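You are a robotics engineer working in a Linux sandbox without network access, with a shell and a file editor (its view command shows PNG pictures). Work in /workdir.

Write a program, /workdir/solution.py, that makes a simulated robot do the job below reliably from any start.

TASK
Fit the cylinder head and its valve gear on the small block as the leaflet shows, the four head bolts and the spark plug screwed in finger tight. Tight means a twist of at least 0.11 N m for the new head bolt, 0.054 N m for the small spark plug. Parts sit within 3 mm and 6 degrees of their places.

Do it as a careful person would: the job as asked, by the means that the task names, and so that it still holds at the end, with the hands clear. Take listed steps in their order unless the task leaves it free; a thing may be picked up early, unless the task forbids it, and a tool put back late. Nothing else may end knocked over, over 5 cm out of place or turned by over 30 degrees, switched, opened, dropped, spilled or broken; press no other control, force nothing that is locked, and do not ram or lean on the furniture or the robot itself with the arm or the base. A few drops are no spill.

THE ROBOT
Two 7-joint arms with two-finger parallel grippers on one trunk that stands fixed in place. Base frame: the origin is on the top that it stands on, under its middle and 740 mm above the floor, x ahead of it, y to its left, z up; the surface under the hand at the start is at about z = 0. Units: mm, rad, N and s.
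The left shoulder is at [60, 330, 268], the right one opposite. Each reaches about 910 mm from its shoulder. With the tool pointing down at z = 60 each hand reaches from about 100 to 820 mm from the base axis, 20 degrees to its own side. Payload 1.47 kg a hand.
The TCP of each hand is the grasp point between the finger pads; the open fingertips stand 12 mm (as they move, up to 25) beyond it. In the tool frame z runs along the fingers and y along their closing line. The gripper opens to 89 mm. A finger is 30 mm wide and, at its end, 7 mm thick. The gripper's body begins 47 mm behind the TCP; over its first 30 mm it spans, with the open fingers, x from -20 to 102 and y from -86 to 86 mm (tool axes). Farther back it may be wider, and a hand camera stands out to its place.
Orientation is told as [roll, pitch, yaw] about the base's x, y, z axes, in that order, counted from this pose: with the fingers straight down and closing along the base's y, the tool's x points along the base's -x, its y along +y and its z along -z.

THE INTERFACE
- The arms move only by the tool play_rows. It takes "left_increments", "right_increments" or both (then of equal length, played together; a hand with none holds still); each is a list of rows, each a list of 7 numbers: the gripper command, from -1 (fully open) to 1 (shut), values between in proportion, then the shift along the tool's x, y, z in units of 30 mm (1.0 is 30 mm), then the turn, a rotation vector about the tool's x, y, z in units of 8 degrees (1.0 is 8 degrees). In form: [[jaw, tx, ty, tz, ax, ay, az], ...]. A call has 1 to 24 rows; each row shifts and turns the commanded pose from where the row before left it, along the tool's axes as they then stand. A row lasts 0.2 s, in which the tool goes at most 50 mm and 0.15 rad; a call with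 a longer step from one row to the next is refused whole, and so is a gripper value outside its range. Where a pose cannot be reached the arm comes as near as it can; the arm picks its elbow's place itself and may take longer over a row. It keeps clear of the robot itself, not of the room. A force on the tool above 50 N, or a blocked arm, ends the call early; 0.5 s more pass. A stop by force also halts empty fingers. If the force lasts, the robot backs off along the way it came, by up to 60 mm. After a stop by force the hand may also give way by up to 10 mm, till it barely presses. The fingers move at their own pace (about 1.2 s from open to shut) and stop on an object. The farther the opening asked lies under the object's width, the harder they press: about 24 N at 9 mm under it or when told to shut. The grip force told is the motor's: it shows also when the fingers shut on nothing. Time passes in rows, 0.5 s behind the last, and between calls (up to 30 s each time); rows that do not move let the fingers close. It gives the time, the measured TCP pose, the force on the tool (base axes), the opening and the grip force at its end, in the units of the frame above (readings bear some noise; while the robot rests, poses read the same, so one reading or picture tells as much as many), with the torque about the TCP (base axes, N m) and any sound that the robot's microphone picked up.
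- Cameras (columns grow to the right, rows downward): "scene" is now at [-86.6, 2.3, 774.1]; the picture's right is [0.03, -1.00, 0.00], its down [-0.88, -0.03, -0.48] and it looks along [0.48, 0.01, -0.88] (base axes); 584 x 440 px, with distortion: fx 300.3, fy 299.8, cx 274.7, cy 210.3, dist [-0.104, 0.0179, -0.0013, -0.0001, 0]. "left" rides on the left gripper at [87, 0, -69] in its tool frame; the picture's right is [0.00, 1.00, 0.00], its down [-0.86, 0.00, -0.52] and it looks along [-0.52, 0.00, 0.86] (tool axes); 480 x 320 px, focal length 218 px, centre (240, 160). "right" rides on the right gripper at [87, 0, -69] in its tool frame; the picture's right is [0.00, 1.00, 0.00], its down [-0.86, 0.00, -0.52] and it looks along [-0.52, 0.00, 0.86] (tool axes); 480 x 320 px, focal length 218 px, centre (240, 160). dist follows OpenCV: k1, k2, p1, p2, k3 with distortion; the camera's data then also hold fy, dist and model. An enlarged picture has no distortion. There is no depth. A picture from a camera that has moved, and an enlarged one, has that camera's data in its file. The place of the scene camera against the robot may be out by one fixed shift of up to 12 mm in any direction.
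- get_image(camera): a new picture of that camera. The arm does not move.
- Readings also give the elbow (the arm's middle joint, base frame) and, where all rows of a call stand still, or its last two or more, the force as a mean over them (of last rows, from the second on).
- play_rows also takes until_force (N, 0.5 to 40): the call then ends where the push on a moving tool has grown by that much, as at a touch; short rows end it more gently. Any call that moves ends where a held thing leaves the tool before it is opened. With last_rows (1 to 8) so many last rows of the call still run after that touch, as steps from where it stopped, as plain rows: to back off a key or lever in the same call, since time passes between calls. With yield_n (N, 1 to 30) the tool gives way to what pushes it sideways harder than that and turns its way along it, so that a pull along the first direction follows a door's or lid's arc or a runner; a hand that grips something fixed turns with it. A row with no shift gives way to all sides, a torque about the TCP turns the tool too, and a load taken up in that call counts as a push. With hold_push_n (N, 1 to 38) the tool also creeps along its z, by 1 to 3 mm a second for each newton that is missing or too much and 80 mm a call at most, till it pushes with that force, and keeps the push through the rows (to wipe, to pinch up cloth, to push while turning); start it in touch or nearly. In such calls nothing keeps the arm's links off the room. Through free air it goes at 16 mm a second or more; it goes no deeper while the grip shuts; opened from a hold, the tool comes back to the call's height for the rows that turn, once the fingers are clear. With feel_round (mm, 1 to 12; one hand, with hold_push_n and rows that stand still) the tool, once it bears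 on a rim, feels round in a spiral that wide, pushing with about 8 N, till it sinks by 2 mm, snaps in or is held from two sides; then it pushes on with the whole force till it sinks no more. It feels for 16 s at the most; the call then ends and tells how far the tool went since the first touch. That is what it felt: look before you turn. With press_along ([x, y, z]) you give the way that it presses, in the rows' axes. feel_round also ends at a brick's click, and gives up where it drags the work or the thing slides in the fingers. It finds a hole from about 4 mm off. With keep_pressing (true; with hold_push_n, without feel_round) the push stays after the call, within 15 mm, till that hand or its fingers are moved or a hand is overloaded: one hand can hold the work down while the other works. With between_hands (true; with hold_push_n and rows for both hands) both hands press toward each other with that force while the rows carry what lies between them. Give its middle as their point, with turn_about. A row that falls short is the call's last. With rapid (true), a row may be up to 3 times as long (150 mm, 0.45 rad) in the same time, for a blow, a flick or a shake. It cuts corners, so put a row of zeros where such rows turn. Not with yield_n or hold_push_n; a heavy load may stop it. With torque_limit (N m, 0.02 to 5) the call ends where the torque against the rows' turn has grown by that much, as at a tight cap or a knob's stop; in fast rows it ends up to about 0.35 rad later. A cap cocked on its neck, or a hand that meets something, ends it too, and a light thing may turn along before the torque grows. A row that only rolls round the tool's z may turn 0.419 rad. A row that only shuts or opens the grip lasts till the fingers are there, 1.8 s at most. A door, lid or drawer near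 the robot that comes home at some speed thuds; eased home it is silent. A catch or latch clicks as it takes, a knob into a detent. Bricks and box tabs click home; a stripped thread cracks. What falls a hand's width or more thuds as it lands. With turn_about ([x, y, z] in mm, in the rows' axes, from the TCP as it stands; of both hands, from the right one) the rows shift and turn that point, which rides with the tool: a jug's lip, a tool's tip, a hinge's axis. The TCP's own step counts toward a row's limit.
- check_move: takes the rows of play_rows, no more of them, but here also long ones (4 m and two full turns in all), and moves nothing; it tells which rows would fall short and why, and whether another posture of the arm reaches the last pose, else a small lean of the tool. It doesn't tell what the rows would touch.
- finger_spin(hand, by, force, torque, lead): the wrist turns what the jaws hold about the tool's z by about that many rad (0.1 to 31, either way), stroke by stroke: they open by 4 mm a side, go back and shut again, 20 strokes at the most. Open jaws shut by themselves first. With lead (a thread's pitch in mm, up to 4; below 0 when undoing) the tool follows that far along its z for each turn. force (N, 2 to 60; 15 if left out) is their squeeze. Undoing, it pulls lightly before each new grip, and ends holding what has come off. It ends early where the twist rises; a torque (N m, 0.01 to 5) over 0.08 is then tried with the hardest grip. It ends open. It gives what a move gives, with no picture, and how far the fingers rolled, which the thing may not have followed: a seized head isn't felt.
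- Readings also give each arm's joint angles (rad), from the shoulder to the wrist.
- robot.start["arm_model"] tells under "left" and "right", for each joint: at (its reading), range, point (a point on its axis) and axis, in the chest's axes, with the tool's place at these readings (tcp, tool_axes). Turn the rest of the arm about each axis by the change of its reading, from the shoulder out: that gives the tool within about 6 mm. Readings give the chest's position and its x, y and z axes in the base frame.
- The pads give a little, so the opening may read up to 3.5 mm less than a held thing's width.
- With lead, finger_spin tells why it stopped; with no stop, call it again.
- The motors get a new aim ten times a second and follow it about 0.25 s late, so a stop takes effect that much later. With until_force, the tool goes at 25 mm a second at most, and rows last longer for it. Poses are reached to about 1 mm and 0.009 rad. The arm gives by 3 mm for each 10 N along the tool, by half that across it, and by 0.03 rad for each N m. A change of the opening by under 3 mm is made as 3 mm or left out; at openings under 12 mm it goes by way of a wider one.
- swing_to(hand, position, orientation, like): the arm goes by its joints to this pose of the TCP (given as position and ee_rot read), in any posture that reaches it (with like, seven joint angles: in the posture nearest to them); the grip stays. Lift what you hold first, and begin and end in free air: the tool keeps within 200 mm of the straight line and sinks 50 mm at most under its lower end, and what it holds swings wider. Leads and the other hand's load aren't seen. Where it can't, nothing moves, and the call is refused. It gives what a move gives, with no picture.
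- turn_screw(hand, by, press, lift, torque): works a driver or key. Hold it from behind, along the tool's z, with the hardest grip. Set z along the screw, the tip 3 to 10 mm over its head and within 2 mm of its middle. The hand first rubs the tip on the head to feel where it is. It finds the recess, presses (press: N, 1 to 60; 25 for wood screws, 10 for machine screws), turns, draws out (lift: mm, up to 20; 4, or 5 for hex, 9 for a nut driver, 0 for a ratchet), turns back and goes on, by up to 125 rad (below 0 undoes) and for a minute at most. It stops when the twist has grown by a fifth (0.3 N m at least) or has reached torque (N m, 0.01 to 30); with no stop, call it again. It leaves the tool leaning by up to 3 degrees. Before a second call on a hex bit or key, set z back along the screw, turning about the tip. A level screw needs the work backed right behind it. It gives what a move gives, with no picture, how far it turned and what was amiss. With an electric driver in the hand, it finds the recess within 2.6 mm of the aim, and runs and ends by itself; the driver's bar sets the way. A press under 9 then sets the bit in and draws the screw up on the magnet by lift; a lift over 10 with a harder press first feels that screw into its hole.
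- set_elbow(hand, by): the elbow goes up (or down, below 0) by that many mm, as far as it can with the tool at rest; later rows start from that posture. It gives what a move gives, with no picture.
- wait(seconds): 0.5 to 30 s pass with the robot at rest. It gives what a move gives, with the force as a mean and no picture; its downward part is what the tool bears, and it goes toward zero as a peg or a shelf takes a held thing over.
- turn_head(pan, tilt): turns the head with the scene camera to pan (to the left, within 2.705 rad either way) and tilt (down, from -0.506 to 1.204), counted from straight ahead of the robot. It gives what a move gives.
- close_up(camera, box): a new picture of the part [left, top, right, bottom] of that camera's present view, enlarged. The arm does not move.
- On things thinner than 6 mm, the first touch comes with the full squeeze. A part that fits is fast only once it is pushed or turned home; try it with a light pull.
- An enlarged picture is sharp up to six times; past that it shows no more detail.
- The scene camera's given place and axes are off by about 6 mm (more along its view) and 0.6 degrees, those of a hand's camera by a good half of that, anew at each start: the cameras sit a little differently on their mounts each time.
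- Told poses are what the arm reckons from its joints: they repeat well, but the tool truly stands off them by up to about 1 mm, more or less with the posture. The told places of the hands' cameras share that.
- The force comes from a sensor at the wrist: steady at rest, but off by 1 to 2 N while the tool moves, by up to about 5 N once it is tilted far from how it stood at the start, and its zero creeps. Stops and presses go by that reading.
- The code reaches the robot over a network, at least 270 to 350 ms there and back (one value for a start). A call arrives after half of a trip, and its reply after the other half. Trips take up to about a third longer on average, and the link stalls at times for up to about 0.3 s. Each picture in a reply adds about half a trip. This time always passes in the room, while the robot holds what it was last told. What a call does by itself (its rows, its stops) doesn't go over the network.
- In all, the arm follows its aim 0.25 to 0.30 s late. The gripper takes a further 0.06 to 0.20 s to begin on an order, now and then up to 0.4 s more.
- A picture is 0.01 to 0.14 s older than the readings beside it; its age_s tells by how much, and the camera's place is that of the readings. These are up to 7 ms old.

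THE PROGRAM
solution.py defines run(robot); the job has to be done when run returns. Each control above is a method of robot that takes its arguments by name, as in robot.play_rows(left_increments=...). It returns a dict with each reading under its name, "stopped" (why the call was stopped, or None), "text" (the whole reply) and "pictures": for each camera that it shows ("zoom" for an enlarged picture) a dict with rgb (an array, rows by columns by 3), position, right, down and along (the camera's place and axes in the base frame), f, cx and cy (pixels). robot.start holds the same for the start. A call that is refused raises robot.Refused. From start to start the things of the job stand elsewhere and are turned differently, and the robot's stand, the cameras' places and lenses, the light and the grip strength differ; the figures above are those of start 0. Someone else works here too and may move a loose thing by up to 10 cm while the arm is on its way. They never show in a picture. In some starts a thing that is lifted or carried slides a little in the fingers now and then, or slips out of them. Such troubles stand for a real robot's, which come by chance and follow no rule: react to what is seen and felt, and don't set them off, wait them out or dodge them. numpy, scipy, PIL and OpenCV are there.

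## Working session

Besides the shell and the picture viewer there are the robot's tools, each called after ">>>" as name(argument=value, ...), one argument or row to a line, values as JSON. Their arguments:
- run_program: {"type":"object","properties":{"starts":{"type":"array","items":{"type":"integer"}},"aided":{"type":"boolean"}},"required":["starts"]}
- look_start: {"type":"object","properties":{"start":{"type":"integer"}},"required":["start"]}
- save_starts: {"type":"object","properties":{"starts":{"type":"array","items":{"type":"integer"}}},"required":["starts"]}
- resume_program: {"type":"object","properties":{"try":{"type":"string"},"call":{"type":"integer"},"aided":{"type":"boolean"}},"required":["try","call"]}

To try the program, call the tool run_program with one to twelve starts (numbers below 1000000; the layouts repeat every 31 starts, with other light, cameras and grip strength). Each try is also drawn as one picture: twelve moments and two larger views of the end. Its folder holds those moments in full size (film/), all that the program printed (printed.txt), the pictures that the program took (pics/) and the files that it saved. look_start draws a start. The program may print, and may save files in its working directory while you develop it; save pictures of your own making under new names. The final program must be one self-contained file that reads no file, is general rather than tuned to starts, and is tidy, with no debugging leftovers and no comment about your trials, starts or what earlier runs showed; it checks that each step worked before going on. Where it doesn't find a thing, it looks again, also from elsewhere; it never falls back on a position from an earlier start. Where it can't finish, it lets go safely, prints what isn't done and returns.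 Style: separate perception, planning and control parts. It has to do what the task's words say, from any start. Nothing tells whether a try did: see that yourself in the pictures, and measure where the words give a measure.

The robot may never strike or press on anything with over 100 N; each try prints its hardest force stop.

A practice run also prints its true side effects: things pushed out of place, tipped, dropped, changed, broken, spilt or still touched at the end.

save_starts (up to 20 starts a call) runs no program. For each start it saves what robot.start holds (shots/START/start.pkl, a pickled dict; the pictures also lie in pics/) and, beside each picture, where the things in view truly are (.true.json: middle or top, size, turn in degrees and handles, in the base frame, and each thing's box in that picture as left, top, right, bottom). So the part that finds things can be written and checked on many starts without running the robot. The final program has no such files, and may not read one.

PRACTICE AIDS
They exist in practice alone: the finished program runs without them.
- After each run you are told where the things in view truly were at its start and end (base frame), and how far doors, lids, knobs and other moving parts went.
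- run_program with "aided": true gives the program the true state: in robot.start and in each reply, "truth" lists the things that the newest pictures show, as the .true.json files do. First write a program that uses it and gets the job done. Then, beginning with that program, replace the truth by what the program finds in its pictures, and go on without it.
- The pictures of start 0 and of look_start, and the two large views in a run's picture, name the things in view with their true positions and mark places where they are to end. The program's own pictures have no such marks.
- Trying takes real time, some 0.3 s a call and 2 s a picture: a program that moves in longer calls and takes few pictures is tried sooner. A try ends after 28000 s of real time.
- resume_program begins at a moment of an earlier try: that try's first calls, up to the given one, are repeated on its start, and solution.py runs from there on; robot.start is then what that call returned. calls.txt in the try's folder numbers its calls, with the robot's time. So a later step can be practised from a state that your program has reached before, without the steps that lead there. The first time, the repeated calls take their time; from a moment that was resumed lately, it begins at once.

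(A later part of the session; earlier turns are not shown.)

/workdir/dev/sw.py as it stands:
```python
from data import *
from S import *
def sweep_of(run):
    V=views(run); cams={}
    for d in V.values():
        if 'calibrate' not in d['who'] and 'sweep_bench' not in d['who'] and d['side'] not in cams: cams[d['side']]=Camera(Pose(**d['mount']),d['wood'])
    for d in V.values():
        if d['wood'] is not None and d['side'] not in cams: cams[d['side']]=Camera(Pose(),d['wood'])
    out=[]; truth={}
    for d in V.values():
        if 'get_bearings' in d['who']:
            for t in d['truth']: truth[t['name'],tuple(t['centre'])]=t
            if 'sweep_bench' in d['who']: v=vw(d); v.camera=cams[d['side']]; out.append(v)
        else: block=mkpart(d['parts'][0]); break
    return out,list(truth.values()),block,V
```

```bash
cd /workdir; cat src/f_job.py
```

```text
# ----------------------------------------------------------------------------------------------
# The job: looking
# ----------------------------------------------------------------------------------------------

class Eyes:
    """Takes the hands' cameras to where they are needed, and keeps the scene up to date."""

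    def __init__(self, hands):
        self.hands, self.scene = hands, hands.scene
        self.sweeps = 0
        self.doubted = []       # places where a view from the side did not bear out the one from above

    # The whole bench

    def sweep_bench(self):
        """Views of the whole bench, from other places than the last time."""
        hands, views = self.hands, []
        for side in hands.in_turn():
            hands.use(side)
            own = [view for tool in survey_poses(side, self.sweeps % 2) if hands.visit([tool]) for view in hands.arm.overview()]
            if own and hands.arm.camera.wood is None:
                hands.arm.camera.wood = bench_hue(own)
            views += own
        self.sweeps += 1
        return views

    def calibrate(self, side, sweep):
        hands, block = self.hands, self.scene.block
        hands.use(side)
        deck, camera = block.pose(BLOCK.edges[:, 0]), hands.arm.camera
        views = [view for tools in calibration_viewpoints(self.scene, side) if hands.visit(tools)
                 for view in hands.arm.pictures_of(deck, 12)]
        if len(views) < 5:
            views += [view for view in sweep if view.camera is camera and view.shows(deck.mean(0), 20)]
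        block = calibrate(camera, views, block)
        if block:
            hands.blocks[side] = block.pose

    def get_bearings(self):
        hands, scene, views = self.hands, self.scene, []
        for arm in hands.arms.values():
            hands.fold(arm)
        while scene.block is None and self.sweeps < 2:
            views += self.sweep_bench()
            scene.find_block(views)
        if scene.block is None:
            raise Defeat('the block is not in sight')
        scene.map_heights(views)
        for side in hands.in_turn():
            self.calibrate(side, views)
        if not hands.blocks:
            raise Defeat('neither camera sees the block well')
        hands.use(min(hands.blocks, key=hands.sides().get))
        scene.take_stock(views)

    def survey(self):
        self.scene.take_stock(self.sweep_bench())

    def seek(self, kind, near):
        """Looks round a place for a part that is gone. Tells whether it was found."""
        hands, scene, before, views = self.hands, self.scene, self.scene.loose_ones(kind), []
        for turn in (-40, 40):
            yaw = plain_yaw(hands.arm.side, near) + turn
            if hands.visit(viewpoints(scene, hands.arm.side, near * [1, 1, 0], yaw, hands.arm.width, 340, 20)):
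                views += hands.arm.overview()
        scene.find_missing(kind, views)
        if scene.loose_ones(kind) == before and apart(near, scene.block.pose.p) < 130:
            self.seek_on_work(kind)
        found = [part for part in scene.loose_ones(kind) if part not in before]
        if found and found[0].on_stand and apart(found[0].middle, near) > 12:
            self.survey()
        return bool(found)

    def seek_on_work(self, kind):
        scene, views = self.scene, []
        work = (scene.fitted_ones(HEAD) or [Part(GASKET, scene.block.pose.shifted(DECK * Z))])[0]
        for turn in (-70, 0, 70):
            views += self.look_at(work, plain_yaw(self.hands.arm.side, work.middle) + turn, lean=22, height=190)
        scene.take_in(kind, search_work(kind, views, scene.parts) if views else [])

    # Single parts

    def look_at(self, part, yaw, lean=12, height=None):
        """Goes above a part and takes a picture of it; none where no viewpoint is in reach."""
        hands, corners = self.hands, part.corners
        top = np.array([*part.middle[:2], corners[:, 2].max()])
        tools = viewpoints(self.scene, hands.arm.side, top, yaw, hands.arm.width, height or 140 + part.kind.radius / 2, lean)
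        return hands.arm.pictures_of(corners, 12) if hands.visit(tools) else []

    def sight(self, part, views, reach, trust=1.0, **plays):
        """Moves a part to where the views show it, or with less trust only part of the way. Tells whether they show it."""
        if not views:
            return False
        score, seen = locate(part, views, self.scene.besides(part), reach, 30 if part.period == 60 else 6, **plays)
        if score > convincing(part):
            part.pose = part.pose.turned(part.pose.turn_to(seen.pose), trust).shifted(trust * (seen.pose.p - part.pose.p))
        return score > convincing(part)

    def study_shaft(self, shaft, views):
        """Measures the camshaft's height, slope and roll from above and from two or three more sides."""
        arm, along = self.hands.arm, bearing(shaft.pose.R[:, 0])
        lobes = arm.pictures_of(shaft.pose([(-18, 0, 0), (24, 0, 0)]), 15)
        for yaw in sorted(along + np.array([-65, 65, 180]), key=lambda yaw: wrap(yaw - plain_yaw(arm.side, shaft.middle))):
            slanted = self.look_at(shaft, yaw, lean=42, height=125)
            views = views + slanted
            lobes += arm.pictures_of(shaft.pose([(-18, 0, 0), (24, 0, 0)]), 15) if slanted else []
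        self.sight(shaft, views, 3, height_play=10, tip_play=3)
        shaft.pose = read_roll(shaft, lobes, self.scene.besides(shaft))

    def study_fallen(self, part, views):
        """Measures, from above and from two more sides, how a part lies that may have fallen. Tells whether it is there."""
        yaw, others = self.hands.arm.pose.yaw, self.scene.besides(part)
        views = self.look_at(part, yaw - 60, lean=28) + self.look_at(part, yaw + 60, lean=28) + views
        score, seen = locate_fallen(part, views, others, 8, 12)
        if score > convincing(part):
            part.pose = (right_way_up(seen, views[-1:], others) if part.kind.hollow and not part.on_side else seen).pose
        return score > convincing(part)

    def examine(self, way):
        """Measures a loose part from above. Gives the views."""
        part = way.part
        views = self.look_at(part, way.pick.yaw)
        if not views:
            raise Setback(f'no view of the {part.kind.name}', way.pick)
        fallen = self.scene.lost_ones(part.kind) and not (part.on_stand or part.on_block)
        if not (self.study_fallen(part, views) if fallen else self.sight(part, views, 8)) and not part.on_block:
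            self.scene.lose(part)
            self.seek(part.kind, part.middle)
            raise Setback(f'the {part.kind.name} is not where it was')
        if part.kind is CAMSHAFT:
            self.study_shaft(part, views)
        return views

    def confirm(self, part, from_above):
        """Checks, from where the hand hovers, that a part is still there and as high as it was taken to be."""
        views, others = self.hands.arm.pictures_of(part.corners, 8), self.scene.besides(part)
        if share_in_sight(part, views[0], others) < 0.4 or any(apart(part.middle, place) < 3 for place in self.doubted):
            return
        score, seen = locate(part, views, others, 2.5, 3)
        if score > 0.8 * convincing(part) and apart(seen.middle, part.middle) < 2:
            return
        _, seen = locate(part, from_above + views, others, 2, 3, height_play=10)
        score = min(agreement(seen, [view], others)[0] for view in from_above + views)
        if score < 0.8 * convincing(part) or seen.corners[:, 2].min() < -2:
            self.doubted.append(part.middle)
            raise Setback(f'the {part.kind.name} has moved')
        part.pose = seen.pose

    def watch_load(self, hold):
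        """Sees how the held part lies between the pads by now."""
        hands, tool = self.hands, self.hands.arm.pose
        part = hands.held.moved(tool)
        part = follow_slide(part, hands.arm.pictures_of(part.corners, 8), part.pose(hold.point), tool.R[:, 1])
        hands.held = part.moved(tool.inverse())

    def look_over(self, part):
        """Measures a part on the block from above, and with it what it lies on. Tells whether the part was seen."""
        arm, scene = self.hands.arm, self.scene
        heads = scene.fitted_ones(HEAD)
        aslant = arm.pictures_of(part.corners, 10) if part.kind in (DOWEL, GASKET, HEAD, TAPPET, CAP) else []
        wide = self.look_at((heads or [part])[0], arm.pose.yaw, height=190)
        for other in heads + scene.bare_washers():
            if other is not part:
                self.sight(other, wide, 4, trust=0.5 if other.kind is HEAD else 1)
        close = arm.pictures_of(part.corners, 10) if wide and part.kind.radius < 50 else wide
        seen = self.sight(part, close, 4) or self.sight(part, close, 14)
        if part.kind is DOWEL and looks_like_hole(part.pose(24 * Z), close):
            return False
        if aslant and close:
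            seen |= self.notice_height(part, aslant + close)
        if seen and part.kind is CAMSHAFT:
            self.study_shaft(part, close)
        return seen or self.sight(part, self.look_at(part, arm.pose.yaw + 70), 6)

    def notice_height(self, part, views):
        """Tells whether views from two places show a part higher than it should be, and if so lifts it there."""
        others = self.scene.besides(part)
        score, seen = locate(part, views, others, 2, height_play=10, tip_play=4 * bool(part.period))
        clearly = score > max(0.8 * convincing(part), locate(part, views, others, 2)[0] + 0.05)
        higher = clearly and seen.middle[2] > part.middle[2] + 3.5
        if higher:
            part.pose = seen.pose
        return higher

    def gauge(self, part):
        """Measures how high a part stands, from where the hand hovers and from above."""
        arm = self.hands.arm
        self.sight(part, arm.pictures_of(part.corners, 10) + self.look_at(part, arm.pose.yaw), 2, height_play=10)


# ----------------------------------------------------------------------------------------------
# The job: the leaflet, step by step
# ----------------------------------------------------------------------------------------------

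class Job:
    TRIES = 10
    ROLL_PLAY = 3.5

    def __init__(self, robot):
        self.scene = Scene()
        self.hands = Hands(robot, self.scene)
        self.eyes = Eyes(self.hands)
        self.tight = []
        self.corrections = Counter()    # per seat, how often its part had to be taken again

    def do(self):
        self.eyes.get_bearings()
        for index, step in enumerate(STEPS):
            for _ in range(len(step.places) + 4):
                vacancies = self.vacancies(STEPS[:index + 1])
                if vacancies:
                    self.fill(*vacancies[0])
            if self.vacancies(STEPS[:index + 1]):
                raise Defeat('the parts do not stay on their seats')
            for part in self.scene.fitted_ones(step.kind) if step.thread else ():
                self.tighten(step, part)

    def vacancies(self, steps):
        return [(step, place) for step in steps for place in step.places if not self.filled(step, place)]

    def filled(self, step, place):
        return bool(self.scene.fitted_ones(step.base) and self.scene.fitted_at(step.kind, step.seat(self.scene, place).p))

    def undone(self):
        screws = [part for step in STEPS if step.thread for part in self.scene.fitted_ones(step.kind)]
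        return ([f'fit a {step.kind.name}' for step, _ in self.vacancies(STEPS)]
                + [f'tighten a {part.kind.name}' for part in screws if part not in self.tight])

    # Fitting

    def fill(self, step, place):
        """Puts a part on one seat."""
        hands, shunned, stopovers = self.hands, [], 0
        for _ in range(self.TRIES):
            way = None
            try:
                way, views = self.prepare(step, place, shunned, stopovers)
                hands.hover(way.pick, way.opening)
                self.eyes.confirm(way.part, views)
                if isinstance(way, Drag):
                    hands.drag(way)
                elif way.spot:
                    hands.take(way)
                    self.set_down(step, way)
                    stopovers += 1
                else:
                    hands.take(way)
                    self.seat(step, place, way)
            except Setback as setback:
                print(f'Trying again: {setback}.')
                shunned += [(hands.arm.side, setback.tool)] if setback.tool and hands.arm else []
                if way and way.part not in self.scene.parts:
                    self.recover(step, place, way)
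            if self.filled(step, place):
                return
        raise Defeat(f'the {step.kind.name} could not be fitted')

    def supply(self, kind):
        """The loose parts to choose from; one that lies askew on the block comes first."""
        scene = self.scene
        for attempt in range(4):
            if not scene.loose_ones(kind):
                scene.lost = scene.lost if attempt < 2 else scene.lost[-1:]
                self.eyes.survey()
            if not scene.loose_ones(kind):
                self.eyes.seek_on_work(kind)
        if not scene.loose_ones(kind):
            raise Defeat(f'no {kind.name} is in sight')
        return [part for part in scene.loose_ones(kind) if part.on_block] or scene.loose_ones(kind)

    def prepare(self, step, place, shunned, stopovers):
        """Plans a transfer that rests on a close look at its part, and that the arm says it can go."""
        hands, parts, views, seen_by = self.hands, self.supply(step.kind), [], None
        for _ in range(16):
            way = plan_move(self.scene, step, step.seat(self.scene, place), parts, hands.sides(), shunned, stopovers)
            if way is None:
                break
            hands.use(way.side)
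            if seen_by != way.side:
                hands.arm.grip(way.opening)
                parts, views, seen_by = [way.part], self.eyes.examine(way), way.side
                continue
            if isinstance(way, Drag):
                return way, views
            goal = way.place(step, step.seat(self.scene, place))
            paths = transfer_routes(self.scene, way, hands.arm.aim, hands.arm.twist, goal, step.entry)
            refused = next((path[-1] for path in paths if not hands.arm.can_reach(path)), None)
            if refused is None:
                return way, views
            shunned.append((way.side, refused))
        hands.park()
        for part in parts:
            if not part.on_block:
                self.scene.lose(part)
        raise Setback(f'no way to take the {step.kind.name}')

    def set_down(self, step, way, back=False):
        """Puts the held part on its new spot of the bench, or back where it was."""
        hands, part = self.hands, way.part
        pose = part.pose if back else way.spot
        goal = pose @ hands.grasp if back else way.place(step, None, hands.grasp)
        if not hands.insert(goal, depth_in_rack(Part(part.kind, pose)) + 6, push=4, slack=8) and not back:
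            hands.arm.rise(hands.HOVER, step=12)
            raise Setback(f'something lies under the {part.kind.name}', goal)
        hands.release()
        part.pose = pose
        self.scene.loose.append(part)

    def recover(self, step, place, way):
        """After a setback on the way, puts a part back where it was taken from, or looks for it if it got away."""
        hands, scene = self.hands, self.scene
        with suppress(Setback):
            if hands.held:
                return self.set_down(step, way, back=True)
        if hands.held:
            raise Defeat(f'the {step.kind.name} cannot be put back')
        last_seen, seat = scene.lost[-1].middle, step.seat(scene, place)
        hands.arm.rise(hands.HOVER, step=12)
        if not self.eyes.seek(step.kind, last_seen) and apart(last_seen, seat.p) < 25:
            self.inspect(step, place, Part(step.kind, seat @ (way.turn or Pose())), meant=False)

    def seat(self, step, place, way):
        """Puts the held part on its seat and looks at it."""
        hands, scene, part = self.hands, self.scene, way.part
        seat = step.seat(scene, place)
        washer = scene.fitted_at(WASHER, seat.p) if step.kind is BOLT else None
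        aim = seat.shifted((washer.pose.p - seat.p) * [0.5, 0.5, 0]) if washer else seat
        if step.kind in WIDE_KINDS:
            hands.travel(way.place(step, aim, hands.grasp).shifted((step.entry + 18) * Z))
            self.eyes.watch_load(way.hold)
        goal = way.place(step, aim, hands.grasp)
        insert = hands.ease_in if step.snug else hands.insert
        if not insert(goal, step.entry - way.drop(step, aim, hands.grasp), step.push, step.slack):
            hands.arm.move(goal.shifted((step.entry + 8) * Z), step=12)
            raise Setback(f'the {step.kind.name} does not go in', goal)
        part.pose = Pose((*(hands.arm.pose @ hands.held.pose).p[:2], seat.p[2]), (seat @ way.turn).R)
        hands.release()
        if not self.inspect(step, place, part, meant=abs(roll_of(way.turn)) < 1):
            scene.lose(part)
            if not self.eyes.seek(step.kind, seat.p):
                scene.fitted.append(part)

    def inspect(self, step, place, part, meant):
        """Looks for a part on its seat, and at the washers round it. Tells whether it was seen."""
        scene = self.scene
        scene.fitted.append(part)
        if not self.eyes.look_over(part):
            scene.fitted.remove(part)
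            return False
        self.review(step, place, part, meant)
        for washer in scene.bare_washers():
            if min(apart(washer.pose.p, step.seat(scene, hole).p) for hole in BOLT_HOLES) > 2.8:
                scene.loosen(washer)
        return True

    def review(self, step, place, part, meant):
        """Counts a part as loose again unless it lies well on its seat; each correction makes the test milder."""
        off = step.seat(self.scene, place).inverse() @ part.pose
        faults = [apart(off.p, (0, 0)) / step.play, off.p[2] / 3, abs(roll_of(off)) / self.ROLL_PLAY]
        if max(faults) > 1 + 0.35 * self.corrections[step, place]:
            self.corrections[step, place] += meant
            self.scene.loosen(part)

    # Tightening

    def tighten(self, step, part):
        """Screws a part in until it is tight and down."""
        hands, eyes, thread = self.hands, self.eyes, step.thread
        width = HOLDS[step.kind][0].width
        for _ in range(4):
            try:
                choice = screw_grasp(self.scene, step, part, hands.sides())
                if choice is None:
                    break
                side, tool = choice
                hands.use(side)
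                hands.arm.grip(width + 8)
                eyes.sight(part, eyes.look_at(part, tool.yaw), 5)
                _, tool = screw_grasp(self.scene, step, part, {side: 0}) or choice
                hands.hover(tool, width + 8)
                hands.reach_down(tool)
                tight, sunk = hands.screw_in(thread)
                hands.arm.rise(hands.HOVER + 10, step=12)
                home = step.seat(self.scene, (0, 0)).p[2] - thread.length
                part.pose = part.pose.shifted(-np.clip(sunk, 0, max(0, part.pose.p[2] - home)) * Z)
                if not tight or part.pose.p[2] > home + 2:
                    eyes.gauge(part)
                    part.pose.p[2] = np.clip(part.pose.p[2], home, home + thread.length)
                if tight and part.pose.p[2] < home + 2.5:
                    self.tight.append(part)
                    return
            except Setback as setback:
                print(f'Trying again: {setback}.')
        raise Defeat(f'the {step.kind.name} could not be tightened')

    def withdraw(self):
        """Lets go of what is held, low over the bench, and parks the arm."""
        hands = self.hands
        with suppress(Setback):
            if hands.held:
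                hands.lower(hands.arm.pose.shifted(-hands.arm.pose.p[2] * Z), push=4)
                hands.release()
        with suppress(Setback):
            hands.park()


def run(robot):
    job = Job(robot)
    try:
        job.do()
    except (Setback, Defeat) as reason:
        print(f'Stopped: {reason}. Not done: {"; ".join(job.undone())}.')
    job.withdraw()
```

```bash
cd /workdir; cat dev/x_log.py dev/x_slip.py; cat dev/t55.py; cat dev/t50.py; ls runs | tail -30
```

```text
import pickle as _pk, time as _tm, traceback as _tb, signal as _sg, os as _os, sys as _sys
_T0=_tm.time(); _out=open('log.txt','w'); _bin=open('views.pkl','wb'); _J=[None]; _N=[0,0]; _LIMIT=70*60
np.set_printoptions(precision=2,suppress=True,linewidth=200)
_NAMES={'head':'cylinder head','gasket':'head gasket','camshaft':'short camshaft','cap':'camshaft cap','bolt':'head bolt','plug':'spark plug','washer':'head washer','tappet':'tappet','spring':'valve spring','dowel':'head dowel'}
class _Abort(BaseException): pass
def _alarm(*a): raise _Abort('watchdog')
def _arm_alarm(t):
    try: _sg.signal(_sg.SIGALRM,_alarm); _sg.alarm(t)
    except ValueError: pass
def _rd(): return _J[0].hands.arms['left'].readings
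def _say(s): print(f"{_N[0]:4d} {_rd()['clock']:5.0f} {_tm.time()-_T0:4.0f} {s}",file=_out,flush=True)
def _dp(p): return (p.kind.name,p.pose.p.copy(),p.pose.R.copy())
def _true(p):
    tr=[t for t in _rd().get('truth',[]) if _NAMES.get(p.kind.name,'?') in t['name']]
    if not tr: return ''
    t=min(tr,key=lambda t:np.linalg.norm(t['centre']-p.middle)); d=t['centre']-p.middle
    return f" true{d.round(1)} t{t['tilt']}" if np.linalg.norm(d)<25 else ' true?'
def _wrap(cls,name,after):
    f=getattr(cls,name)
    def g(self,*a,**k):
        r=f(self,*a,**k); after(self,r,*a,**k); return r
    setattr(cls,name,g)
_call0=Arm._call
def _call(self,control,**k):
    if _tm.time()-_T0>_LIMIT: raise _Abort('time limit')
    _arm_alarm(900); r=_call0(self,control,**k); _arm_alarm(500); _N[0]+=1
    t=r['text']; extra=[l for l in t.split('\n') if any(w in l for w in ('sound','out of reach','fall short','felt','first touch','rolled'))]
    if r.get('stopped') or extra: _say(f"   {control} {self.side[0]} {[x for x in k if 'incre' not in x and x not in('hand','by','torque','lead')]} at{self.pose.p.round()} STOP={r.get('stopped')} | {' / '.join(extra)[:260]}")
    return r
Arm._call=_call
def _pics(self,views,*a,**k):
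    J=_J[0]; who=[]; f=_sys._getframe(2)
    while f and len(who)<6: who.append(f.f_code.co_name); f=f.f_back
    who=[w for w in who if w not in('g','pictures_of','<genexpr>','<listcomp>')]
    for v in views:
        _N[1]+=1
        _pk.dump(dict(n=_N[1],call=_N[0],who=who,side=self.side,jpg=cv2.imencode('.jpg',v.rgb,[cv2.IMWRITE_JPEG_QUALITY,96,cv2.IMWRITE_JPEG_SAMPLING_FACTOR,cv2.IMWRITE_JPEG_SAMPLING_FACTOR_444])[1],
            f=v.f,centre=v.centre,told=v.told.__dict__,mount=v.camera.mount.__dict__,wood=v.camera.wood,hand=v.hand.pose.__dict__,width=round(self.width),
            parts=[_dp(p) for p in J.scene.parts],held=J.hands.held and _dp(J.hands.held),truth=_rd().get('truth',[])),_bin)
    _bin.flush()
_wrap(Arm,'pictures',_pics)
def _held(h,what):
    if h.held:
        p=h.held.moved(h.arm.pose); h.arm.pictures_of(p.corners,6)
        _say(f"  {what} #{_N[1]} {p.kind.name} {p.middle.round(1)} w{h.arm.width:.1f} F{np.array(h.arm._reading('force')).round(1)}{_true(p)}")
_rise0=Arm.rise
def _rise(self,by,**k):
    h=_J[0].hands; lifting=_sys._getframe(1).f_code.co_name=='take'
    if lifting: _held(h,'gripped')
    r=_rise0(self,by,**k)
    if lifting: _held(h,'lifted')
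    return r
Arm.rise=_rise
_wrap(Hands,'travel',lambda h,r,goal:_held(h,'entry'))
_wrap(Hands,'lower',lambda h,r,goal,push:_say(f"  lowered left={r:.1f} aside{(h.arm.pose.p-goal.p)[:2].round(1)}"))
_wrap(Hands,'screw_in',lambda h,r,t:_say(f"  screwed {r}"))
_wrap(Eyes,'get_bearings',lambda e,r:_say(f"bearings {[(s,p.p.round(1),round(p.yaw,1)) for s,p in e.hands.blocks.items()]} missing {[(k.name,e.scene.missing(k)) for k in LOOSE_KINDS if e.scene.missing(k)]}"))
_wrap(Eyes,'survey',lambda e,r:_say(f"SURVEY missing {[(k.name,e.scene.missing(k)) for k in LOOSE_KINDS if e.scene.missing(k)]}"))
_wrap(Eyes,'seek',lambda e,r,kind,near:_say(f"SEEK {kind.name} {near.round()} {r} {[p.middle.round() for p in e.scene.loose_ones(kind)]}"))
_wrap(Eyes,'examine',lambda e,r,way:_say(f"  examined #{_N[1]} {way.part.kind.name} {way.part.middle.round(1)}{_true(way.part)}"+(f" roll{roll_of(way.part.pose):.1f}" if way.part.kind is CAMSHAFT else '')))
_wrap(Eyes,'study_fallen',lambda e,r,part,v:_say(f"  studied #{_N[1]} {r} {part.middle.round(1)} tilt{part.pose.tilt:.0f}{_true(part)}"))
_wrap(Eyes,'notice_height',lambda e,r,part,v:r and _say(f"  HIGH #{_N[1]} {part.middle.round(1)}{_true(part)}"))
_wrap(Eyes,'confirm',lambda e,r,part,v:_say(f"  confirmed #{_N[1]} {part.middle.round(1)}{_true(part)}"))
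_wrap(Eyes,'look_over',lambda e,r,part:r or _say(f"  NOT SEEN #{_N[1]} {part.kind.name}{_true(part)}"))
def _prep(j,r,step,place,*a):
    w=r[0]
    if isinstance(w,Drag): return _say(f"DRAG {step.kind.name} {w.side} from{w.part.middle.round()} by{w.by.round()} tilt{w.pick.tilt:.0f}")
    _say(f"way {step.kind.name} {w.side} lean{w.lean} hold{holds_of(w.part).index(w.hold)} tw{wrist_twist(w.side,w.pick):.0f} open{w.opening} g{w.grasp.p.round()} crowd{crowding(j.scene,w.pick,w.opening,[w.part]):.0f}"+(f" SPOT{w.spot.p}" if w.spot else f" seat tilt{w.place(step,step.seat(j.scene,place)).tilt:.0f}"))
_wrap(Job,'prepare',_prep)
def _rev(j,r,step,place,part,meant):
    off=step.seat(j.scene,place).inverse()@part.pose
    _say(f"  placed #{_N[1]} {part.kind.name} off{off.p.round(1)} roll{roll_of(off):.1f}{_true(part)} {'ok' if part in j.scene.fitted else 'AGAIN'}")
_wrap(Job,'review',_rev)
_wrap(Setback,'__init__',lambda s,r,what,tool=None:_say(f"SETBACK {what}"))
_watch0=Eyes.watch_load
def _watch(e,hold):
    a=e.hands.held.pose; _watch0(e,hold); b=e.hands.held.pose
    if np.linalg.norm(a.p-b.p)+np.linalg.norm(a.turn_to(b))>0.01: _say(f"  SLID #{_N[1]} {(b.p-a.p).round(1)} {a.turn_to(b).round(1)}{_true(e.hands.held.moved(e.hands.arm.pose))}")
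Eyes.watch_load=_watch
Defeat.__init__=lambda s,what:(Exception.__init__(s,what),_say(f"DEFEAT {what}"))[0]
_wrap(Job,'__init__',lambda j,r,robot:_J.__setitem__(0,j))
_run=run
def run(robot):
    try: _run(robot); _say('END '+str(_J[0].undone()))
    except BaseException: print(_tb.format_exc()[-900:]); _say('CRASH '+_tb.format_exc()[-1500:])
    _arm_alarm(0)


_LIMIT=110*60
_rng=[None]; _todo={}
def _plan_slips(j):
    _rng[0]=r=np.random.default_rng(int(abs(_rd()['left_position'][0]*10)+abs(j.scene.block.pose.p[1])))
    for k,p in ((DOWEL,.7),(GASKET,.4),(HEAD,.35),(SPRING,.7),(TAPPET,1),(CAMSHAFT,.5),(CAP,1),(WASHER,.7),(BOLT,.9),(PLUG,.7)):
        _todo[k]=int(r.random()<p)+(k in (TAPPET,CAP) and r.random()<.5)
_wrap(Eyes,'get_bearings',lambda e,r:_plan_slips(_J[0]))
_travel1=Hands.travel; _fresh=[False]
_wrap(Hands,'take',lambda h,r,way:_fresh.__setitem__(0,way.turn is not None and not way.part.on_block))
def _travel(h,goal):
    fresh,_fresh[0]=_fresh[0],False
    if fresh and h.held and _todo[h.held.kind] and (_rng[0].random()<.7 or h.held.kind.count==1 or _J[0].scene.missing(h.held.kind)+len(_J[0].scene.loose_ones(h.held.kind))<=1):
        _todo[h.held.kind]-=1; arm=h.arm; rows=arm._rows(h.path(goal),45,8.3)
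        k=max(1,int(len(rows)*_rng[0].uniform(.1,.85))); k=max(1,min(k,len(rows)-3)); rows=rows[:k+2]
        for row,_ in rows[k-1:]: row[0]=Arm._jaw_for(h.held_width+14)
        for first in range(0,len(rows),24)[::-1][::-1]:
            arm._play([r for r,_ in rows[first:first+24]])
        arm.aim=arm.pose; arm.grip(0); _say(f'FORCED {h.held.kind.name} at {h.held.moved(arm.pose).middle.round()} tilt{arm.pose.tilt:.0f}')
        h.check_hold()
    _travel1(h,goal)
Hands.travel=_travel
def _truths(kind): return [(tuple(int(x) for x in t['centre']),t['tilt']) for t in _rd().get('truth',[]) if _NAMES[kind.name] in t['name']]
_wrap(Eyes,'seek',lambda e,r,kind,near:_say(f"   truth #{_N[1]} {_truths(kind)} believed {[(p.middle.round(),round(p.pose.R[2,2],1)) for p in e.scene.loose_ones(kind)]}"))
_wrap(Eyes,'seek_on_work',lambda e,r,kind:_say(f"WORK #{_N[1]} {_truths(kind)} believed {[(p.middle.round(),round(p.pose.R[2,2],1)) for p in e.scene.loose_ones(kind)]}"))
_fill1=Job.fill
def _fill(j,step,place):
    try: _fill1(j,step,place)
    except Defeat:
        if step.kind in (HEAD,CAMSHAFT) or j.hands.held: raise
        _say(f'GIVEN UP {step.kind.name} {_truths(step.kind)}')
        j.scene.fitted.append(Part(step.kind,step.seat(j.scene,place)))
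        if j.scene.missing(step.kind)<0: j.scene.loose.remove(j.scene.loose_ones(step.kind)[0])
        if j.hands.arm is None: j.hands.use('left')
Job.fill=_fill
Job.tighten=lambda j,step,part:j.tight.append(part)
from t50 import *
def chain(sc,step,part):
    for i in range(6):
        w=say(sc,step,part,n=0)
        if w is None: break
        if isinstance(w,Drag): part.pose=part.pose.shifted(w.by*w.share)
        elif w.spot: part.pose=w.spot
        else: break
def surveys(V):
    out=[]; last=None
    for n,d in V.items():
        if 'survey' in d['who']:
            if last!=n-1 or len(out[-1])>=44 and d['side']!=V[n-1]['side']: out.append([])
            out[-1].append(n); last=n
    return out
if __name__=='__main__':
  if sys.argv[1]=='0':
    sc,V=scene_at('033_start22',149); chain(sc,STEPS[5],sc.loose_ones(CAMSHAFT)[0])
    sc,V=scene_at('033_start22',169); chain(sc,STEPS[5],sc.loose_ones(CAMSHAFT)[0])
    sc,V=scene_at('033_start28',188); t=time.time(); r=search_work(CAMSHAFT,[vw(V[k]) for k in (188,189,190)],sc.parts); print([(round(s,2),p.pose.p,p.pose.R[:,0]) for s,p in r],time.time()-t)
    sc.loose.append(r[0][1]); chain(sc,STEPS[5],r[0][1])
    sc,V=scene_at('033_start23',260); t=time.time(); r=search(WASHER,[vw(V[k]) for k in range(259,267)],sc.parts,sc.clutter,True); print([(round(s,2),p.middle,p.pose.R[:,2]) for s,p in r[:3]],time.time()-t)
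    sc.loose.append(r[0][1]); chain(sc,STEPS[7],r[0][1])
  else:
    sc,V=scene_at('033_start41',193); sc.lost=[Part(CAMSHAFT,Pose())]
    for ns in surveys(V)[:2]:
        vs=[vw(V[k]) for k in ns]; print(ns[0],len(ns)); sc.clutter&=find_clutter(vs); print(BENCH.read(signed_distance(sc.clutter),np.array([[68,-255,0.]])))
        r=search(CAMSHAFT,vs,sc.parts,sc.clutter,True); print([(round(s,2),p.middle,p.pose.R[:,0]) for s,p in r[:3]])
        if r and apart(r[0][1].middle,(68,-255))<5: sc.take_in(CAMSHAFT,r); sc.map_heights(vs); chain(sc,STEPS[5],r[0][1]); break
from sw import *
def scene_at(run,n):
    f=f'/tmp/sc_{run}.pkl'
    if not os.path.exists(f):
        vs,tr,block,V=sweep_of(run); sc=Scene(); sc.block=block; sc.clutter|=True; sc.take_stock(vs); pickle.dump((sc.clutter,sc.relief),open(f,'wb'))
    V=views(run); sc=Scene(); sc.clutter,sc.relief=pickle.load(open(f,'rb')); ps=vw(V[n]).parts
    sc.block=ps[0]; sc.fitted=[p for p in ps[1:] if p.on_block]; sc.loose=[p for p in ps[1:] if not p.on_block]
    return sc,V
def say(sc,step,part,place=None,n=0):
    t=time.time(); seat=step.seat(sc,place or step.places[-1]); w=plan_move(sc,step,seat,[part],{'left':0,'right':8},[],n)
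    if w is None: print('  none',f'{time.time()-t:.0f}s')
    elif isinstance(w,Drag): print('  drag',w.side,w.by.round(),w.share,'tilt',round(w.pick.tilt),'crowd',round(crowding(sc,w.pick,0,[part])),f'{time.time()-t:.0f}s')
    else: print('  way',w.side,'hold',holds_of(part).index(w.hold),'lean',w.lean,'crowd',round(crowding(sc,w.pick,w.opening,[part])),w.spot and (w.spot.p.round(),round(w.spot.tilt)),f'{time.time()-t:.0f}s')
    return w
if __name__=='__main__':
  for run,n,K,rng in (('032_start39',316,WASHER,None),('032_start38',417,BOLT,None),('032_start47',465,TAPPET,None),('032_start18',1478,SPRING,None),('032_start38',119,SPRING,None),('032_start34',76,DOWEL,range(65,73)),('032_start45',485,HEAD,range(477,485)),('032_start43',118,GASKET,-1),('032_start34',402,HEAD,-1))[int(sys.argv[1])::2]:
    if run=='032_start39': 
        sc,V=scene_at(run,315); sc.loose.append(Part(WASHER,Pose((450,-180,0))))
    else: sc,V=scene_at(run,n)
    if rng==-1: sc.lost=[Part(K,Pose())]; sc.take_in(K,search_work(K,[vw(V[k]) for k in range(n-2,n+1)],sc.parts))
    elif rng: sc.lost=[Part(K,Pose())]; sc.find_missing(K,[vw(V[k]) for k in rng])
    part=sc.loose_ones(K)[-1]; step=next(s for s in STEPS if s.kind is K); print(run,K.name,part.middle.round(),round(part.pose.tilt))
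    for i in range(4):
        w=say(sc,step,part,n=i)
        if w is None: break
        if isinstance(w,Drag): part.pose=part.pose.shifted(w.by*w.share)
        elif w.spot: part.pose=w.spot
        else: break
030_start44
030_start5
030_start7
031_start10
031_start2
031_start3
032_start18
032_start33
032_start34
032_start36
032_start38
032_start39
032_start40
032_start43
032_start45
032_start46
032_start47
032_start50
033_start21
033_start22
033_start23
033_start24
033_start25
033_start26
033_start27
033_start28
033_start29
033_start30
033_start41
033_start48
```

```bash
cd /workdir; grep -n "DRAG" runs/033_start22/log.txt | cut -c1-220; tail -70 runs/033_start22/log.txt | cut -c1-260
```

```text
91: 445   710  789 DRAG camshaft left from[147. 210.  21.] by[-43. -25.   0.] tilt24
98: 496   826  878 DRAG camshaft left from[132. 202.  17.] by[-31. -52.   0.] tilt12
104: 526   895  942 DRAG camshaft left from[132. 202.  17.] by[-31. -51.   0.] tilt12
111: 556   973 1032 DRAG camshaft left from[132. 202.  17.] by[-28. -10.   0.] tilt24
117: 586  1064 1121 DRAG camshaft left from[132. 202.  17.] by[ -20. -108.    0.] tilt12
124: 620  1171 1233 DRAG camshaft left from[132. 202.  17.] by[-23. -19.   0.] tilt24
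131: 651  1280 1335 DRAG camshaft left from[132. 202.  17.] by[-26. -43.   0.] tilt24
142: 691  1394 1434 DRAG camshaft right from[132. 201.  18.] by[ -21. -108.    0.] tilt12
 496   826  878 DRAG camshaft left from[132. 202.  17.] by[-31. -52.   0.] tilt12
 500   846  885   confirmed #169 [131.8 201.8  16.7]
 502   851  887   lowered left=7.9 aside[ 0.6 -0.8]
 503   852  887 SETBACK the fingers met something
 513   877  913   studied #172 True [132.  202.   16.7] tilt47
 526   895  929   examined #179 camshaft [132.  202.1  16.7] roll47.5
 526   895  942 DRAG camshaft left from[132. 202.  17.] by[-31. -51.   0.] tilt12
 529   915  949   confirmed #180 [132.  202.1  16.7]
 530   918  950    play_rows l ['until_force'] at[126. 194.  52.] STOP=stopped in row 5 (left hand): the force on the tool changed by as much as was asked; the commanded pose now lies on the row's line, as far along as the tool got | 
 531   921  951   lowered left=8.4 aside[-0.3 -0.2]
 532   922  952 SETBACK the fingers met something
 543   953  985   studied #183 True [131.5 201.8  16.7] tilt48
 556   973 1000   examined #190 camshaft [131.7 201.9  16.9] roll47.8
 556   973 1032 DRAG camshaft left from[132. 202.  17.] by[-28. -10.   0.] tilt24
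 560  1003 1041   confirmed #191 [131.7 201.9  16.9]
 562  1008 1042   lowered left=7.5 aside[-0.3 -0.9]
 563  1009 1043 SETBACK the fingers met something
 573  1046 1082   studied #194 True [131.7 201.9  16.9] tilt48
 586  1064 1100   examined #201 camshaft [131.7 202.1  17.1] roll45.3
 586  1064 1121 DRAG camshaft left from[132. 202.  17.] by[ -20. -108.    0.] tilt12
 590  1100 1132   confirmed #202 [131.7 202.1  17.1]
 594  1106 1134    play_rows l ['until_force'] at[126. 203.  56.] STOP=stopped in row 6 (left hand): the force on the tool changed by as much as was asked; the commanded pose now lies on the row's line, as far along as the tool got | 
 595  1108 1135   lowered left=8.3 aside[-0.4 -0.1]
 596  1110 1136 SETBACK the fingers met something
 607  1152 1179   studied #205 True [132.2 202.   17.1] tilt46
 620  1171 1195   examined #212 camshaft [131.8 202.   16.9] roll45.8
 620  1171 1233 DRAG camshaft left from[132. 202.  17.] by[-23. -19.   0.] tilt24
 623  1206 1243   confirmed #213 [131.8 202.   16.9]
 625  1211 1244    play_rows l ['until_force'] at[130. 197.  53.] STOP=stopped in row 6 (left hand): the force on the tool changed by as much as was asked; the commanded pose now lies on the row's line, as far along as the tool got | 
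 626  1213 1245   lowered left=7.4 aside[-0.1 -1. ]
 627  1214 1246 SETBACK the fingers met something
 638  1259 1294   studied #216 True [131.9 201.8  16.9] tilt46
 651  1280 1309   examined #223 camshaft [131.9 202.   16.8] roll47.5
 651  1280 1335 DRAG camshaft left from[132. 202.  17.] by[-26. -43.   0.] tilt24
 655  1319 1344   confirmed #224 [131.9 202.   16.8]
 658  1326 1347   lowered left=7.0 aside[ 0.3 -0.5]
 659  1328 1348 SETBACK the fingers met something
 664  1365 1387    check_move r [] at[ 200. -629.  400.] STOP=None | right hand would fall short: row 17, 18, 19 (row 17: the arm would meet the other arm; short by 9.0 mm and 0.017 rad; another posture of the arm reaches the last pose)
 665  1365 1387    check_move r [] at[ 200. -629.  400.] STOP=None | right hand would fall short: row 19 (row 19: the arm would meet the other arm; short by 11.0 mm and 0.035 rad; no clear posture reaches the last pose from here; it does with the tool turned b
 666  1365 1388    check_move r [] at[ 200. -629.  400.] STOP=None | right hand would fall short: row 18 (row 18: the arm would meet the other arm; short by 65.0 mm and 0.175 rad; no clear posture reaches the last pose from here; it does with the tool turned b
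 667  1365 1389    check_move r [] at[ 200. -629.  400.] STOP=None | right hand would fall short: row 17 (row 17: the arm would meet the other arm; short by 37.0 mm and 0.087 rad; no clear posture reaches the last pose from here; it does with the tool turned b
 675  1378 1393    check_move r [] at[154. 139. 266.] STOP=None | right hand would fall short: row 5 (row 5: the arm would meet the other arm; short by 8.0 mm and 0.14 rad; another posture of the arm reaches the last pose)
 678  1380 1398   studied #227 True [131.4 201.2  16.8] tilt48
 691  1394 1409   examined #234 camshaft [131.7 200.7  18. ] roll47.2
 691  1394 1434 DRAG camshaft right from[132. 201.  18.] by[ -21. -108.    0.] tilt12
 693  1430 1443    play_rows r [] at[158. 161. 132.] STOP=None | right hand out of reach, approached as far as the arm can: row 21 (row 21: the arm would meet the other arm; short by 3.0 mm and 0.087 rad)
 694  1431 1443    play_rows r [] at[157. 162. 132.] STOP=None | right hand out of reach, approached as far as the arm can: row 1 (row 1: the arm would meet the other arm; short by 25.0 mm and 0.0 rad)
 695  1432 1444    play_rows r [] at[157. 161. 132.] STOP=None | right hand out of reach, approached as far as the arm can: row 1 (row 1: the arm would meet the other arm; short by 25.0 mm and 0.0 rad)
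 696  1434 1444    play_rows r [] at[157. 162. 132.] STOP=None | right hand out of reach, approached as far as the arm can: row 1 (row 1: the arm would meet the other arm; short by 6.0 mm and 0.122 rad)
 697  1435 1445    play_rows r [] at[157. 162. 132.] STOP=None | right hand out of reach, approached as far as the arm can: row 1 (row 1: the arm would meet the other arm; short by 25.0 mm and 0.0 rad)
 698  1436 1445    play_rows r [] at[157. 162. 132.] STOP=None | right hand out of reach, approached as far as the arm can: row 1 (row 1: the arm would meet the other arm; short by 25.0 mm and 0.0 rad)
 698  1436 1445 SETBACK the right arm did not get through
 699  1464 1479    play_rows r [] at[157. 162. 132.] STOP=None | right hand out of reach, approached as far as the arm can: row 1 (row 1: the arm would meet the other arm; short by 28.0 mm and 0.0 rad)
 700  1465 1479    play_rows r [] at[157. 162. 132.] STOP=None | right hand out of reach, approached as far as the arm can: row 1 (row 1: the arm would meet the other arm; short by 37.0 mm and 0.0 rad)
 701  1466 1480    play_rows r [] at[157. 162. 132.] STOP=None | right hand out of reach, approached as far as the arm can: row 1 (row 1: the arm would meet the other arm; short by 38.0 mm and 0.0 rad)
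 702  1467 1480    play_rows r [] at[157. 162. 132.] STOP=None | right hand out of reach, approached as far as the arm can: row 1 (row 1: the arm would meet the other arm; short by 45.0 mm and 0.0 rad)
 703  1468 1483    swing_to r ['position', 'orientation', 'like'] at[189. 112. 120.] STOP=stopped (right hand): the force on the tool passed its limit at 54 N (the readings are from after the stop); the commanded pose is now the measured one | 
 705  1470 1493    check_move l [] at[200. 629. 400.] STOP=None | left hand would fall short: row 9, 10, 11, 12, 13, 14 (row 9: the arm would meet the other arm; short by 24.0 mm and 0.14 rad; another posture of the arm reaches the last pose)
 706  1470 1497    check_move l [] at[200. 629. 400.] STOP=None | left hand would fall short: row 9, 10, 11, 12, 13 (row 9: the arm would meet the other arm; short by 25.0 mm and 0.14 rad; another posture of the arm reaches the last pose)
 707  1470 1501    check_move l [] at[200. 629. 400.] STOP=None | left hand would fall short: row 11, 12, 13, 14, 15, 16 (row 11: the arm would meet the other arm; short by 20.0 mm and 0.157 rad; another posture of the arm reaches the last pose)
 708  1470 1504    check_move l [] at[200. 629. 400.] STOP=None | left hand would fall short: row 10, 11, 12, 13 (row 10: the arm would meet the other arm; short by 47.0 mm and 0.279 rad; another posture of the arm reaches the last pose)
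 709  1470 1508    check_move l [] at[200. 629. 400.] STOP=None | left hand would fall short: row 11, 12, 13, 14, 15, 16 (row 11: the arm would meet the other arm; short by 30.0 mm and 0.244 rad; another posture of the arm reaches the last pose)
 710  1470 1512    check_move l [] at[200. 629. 400.] STOP=None | left hand would fall short: row 9, 10, 11, 12, 13 (row 9: the arm would meet the other arm; short by 52.0 mm and 0.262 rad; another posture of the arm reaches the last pose)
 711  1470 1516    check_move l [] at[200. 629. 400.] STOP=None | left hand would fall short: row 15, 16, 17, 18, 19, 20, 21 (row 15: the arm would meet the other arm; short by 5.0 mm and 0.035 rad; another posture of the arm reaches the last pose)
 712  1470 1520    check_move l [] at[200. 629. 400.] STOP=None | left hand would fall short: row 16, 17, 18, 19, 20, 21, 22 (row 16: the arm would meet the other arm; short by 19.0 mm and 0.087 rad; another posture of the arm reaches the last pose)
 713  1470 1524    check_move l [] at[200. 629. 400.] STOP=None | left hand would fall short: row 9, 10, 11, 12, 13, 14 (row 9: the arm would meet the other arm; short by 14.0 mm and 0.087 rad; another posture of the arm reaches the last pose)
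 714  1470 1527    check_move l [] at[200. 629. 400.] STOP=None | left hand would fall short: row 16, 17, 18, 19, 20, 21, 24 (row 16: the arm would meet the other arm; short by 11.0 mm and 0.052 rad; another posture of the arm reaches the last pose)
 714  1470 1527 SETBACK no view of the camshaft
 714  1470 1527 DEFEAT the camshaft could not be fitted
 716  1476 1546 END ['fit a camshaft', 'fit a cap', 'fit a cap', 'fit a washer', 'fit a washer', 'fit a washer', 'fit a washer', 'fit a bolt', 'fit a bolt', 'fit a bolt', 'fit a bolt', 'fit a plug']
```

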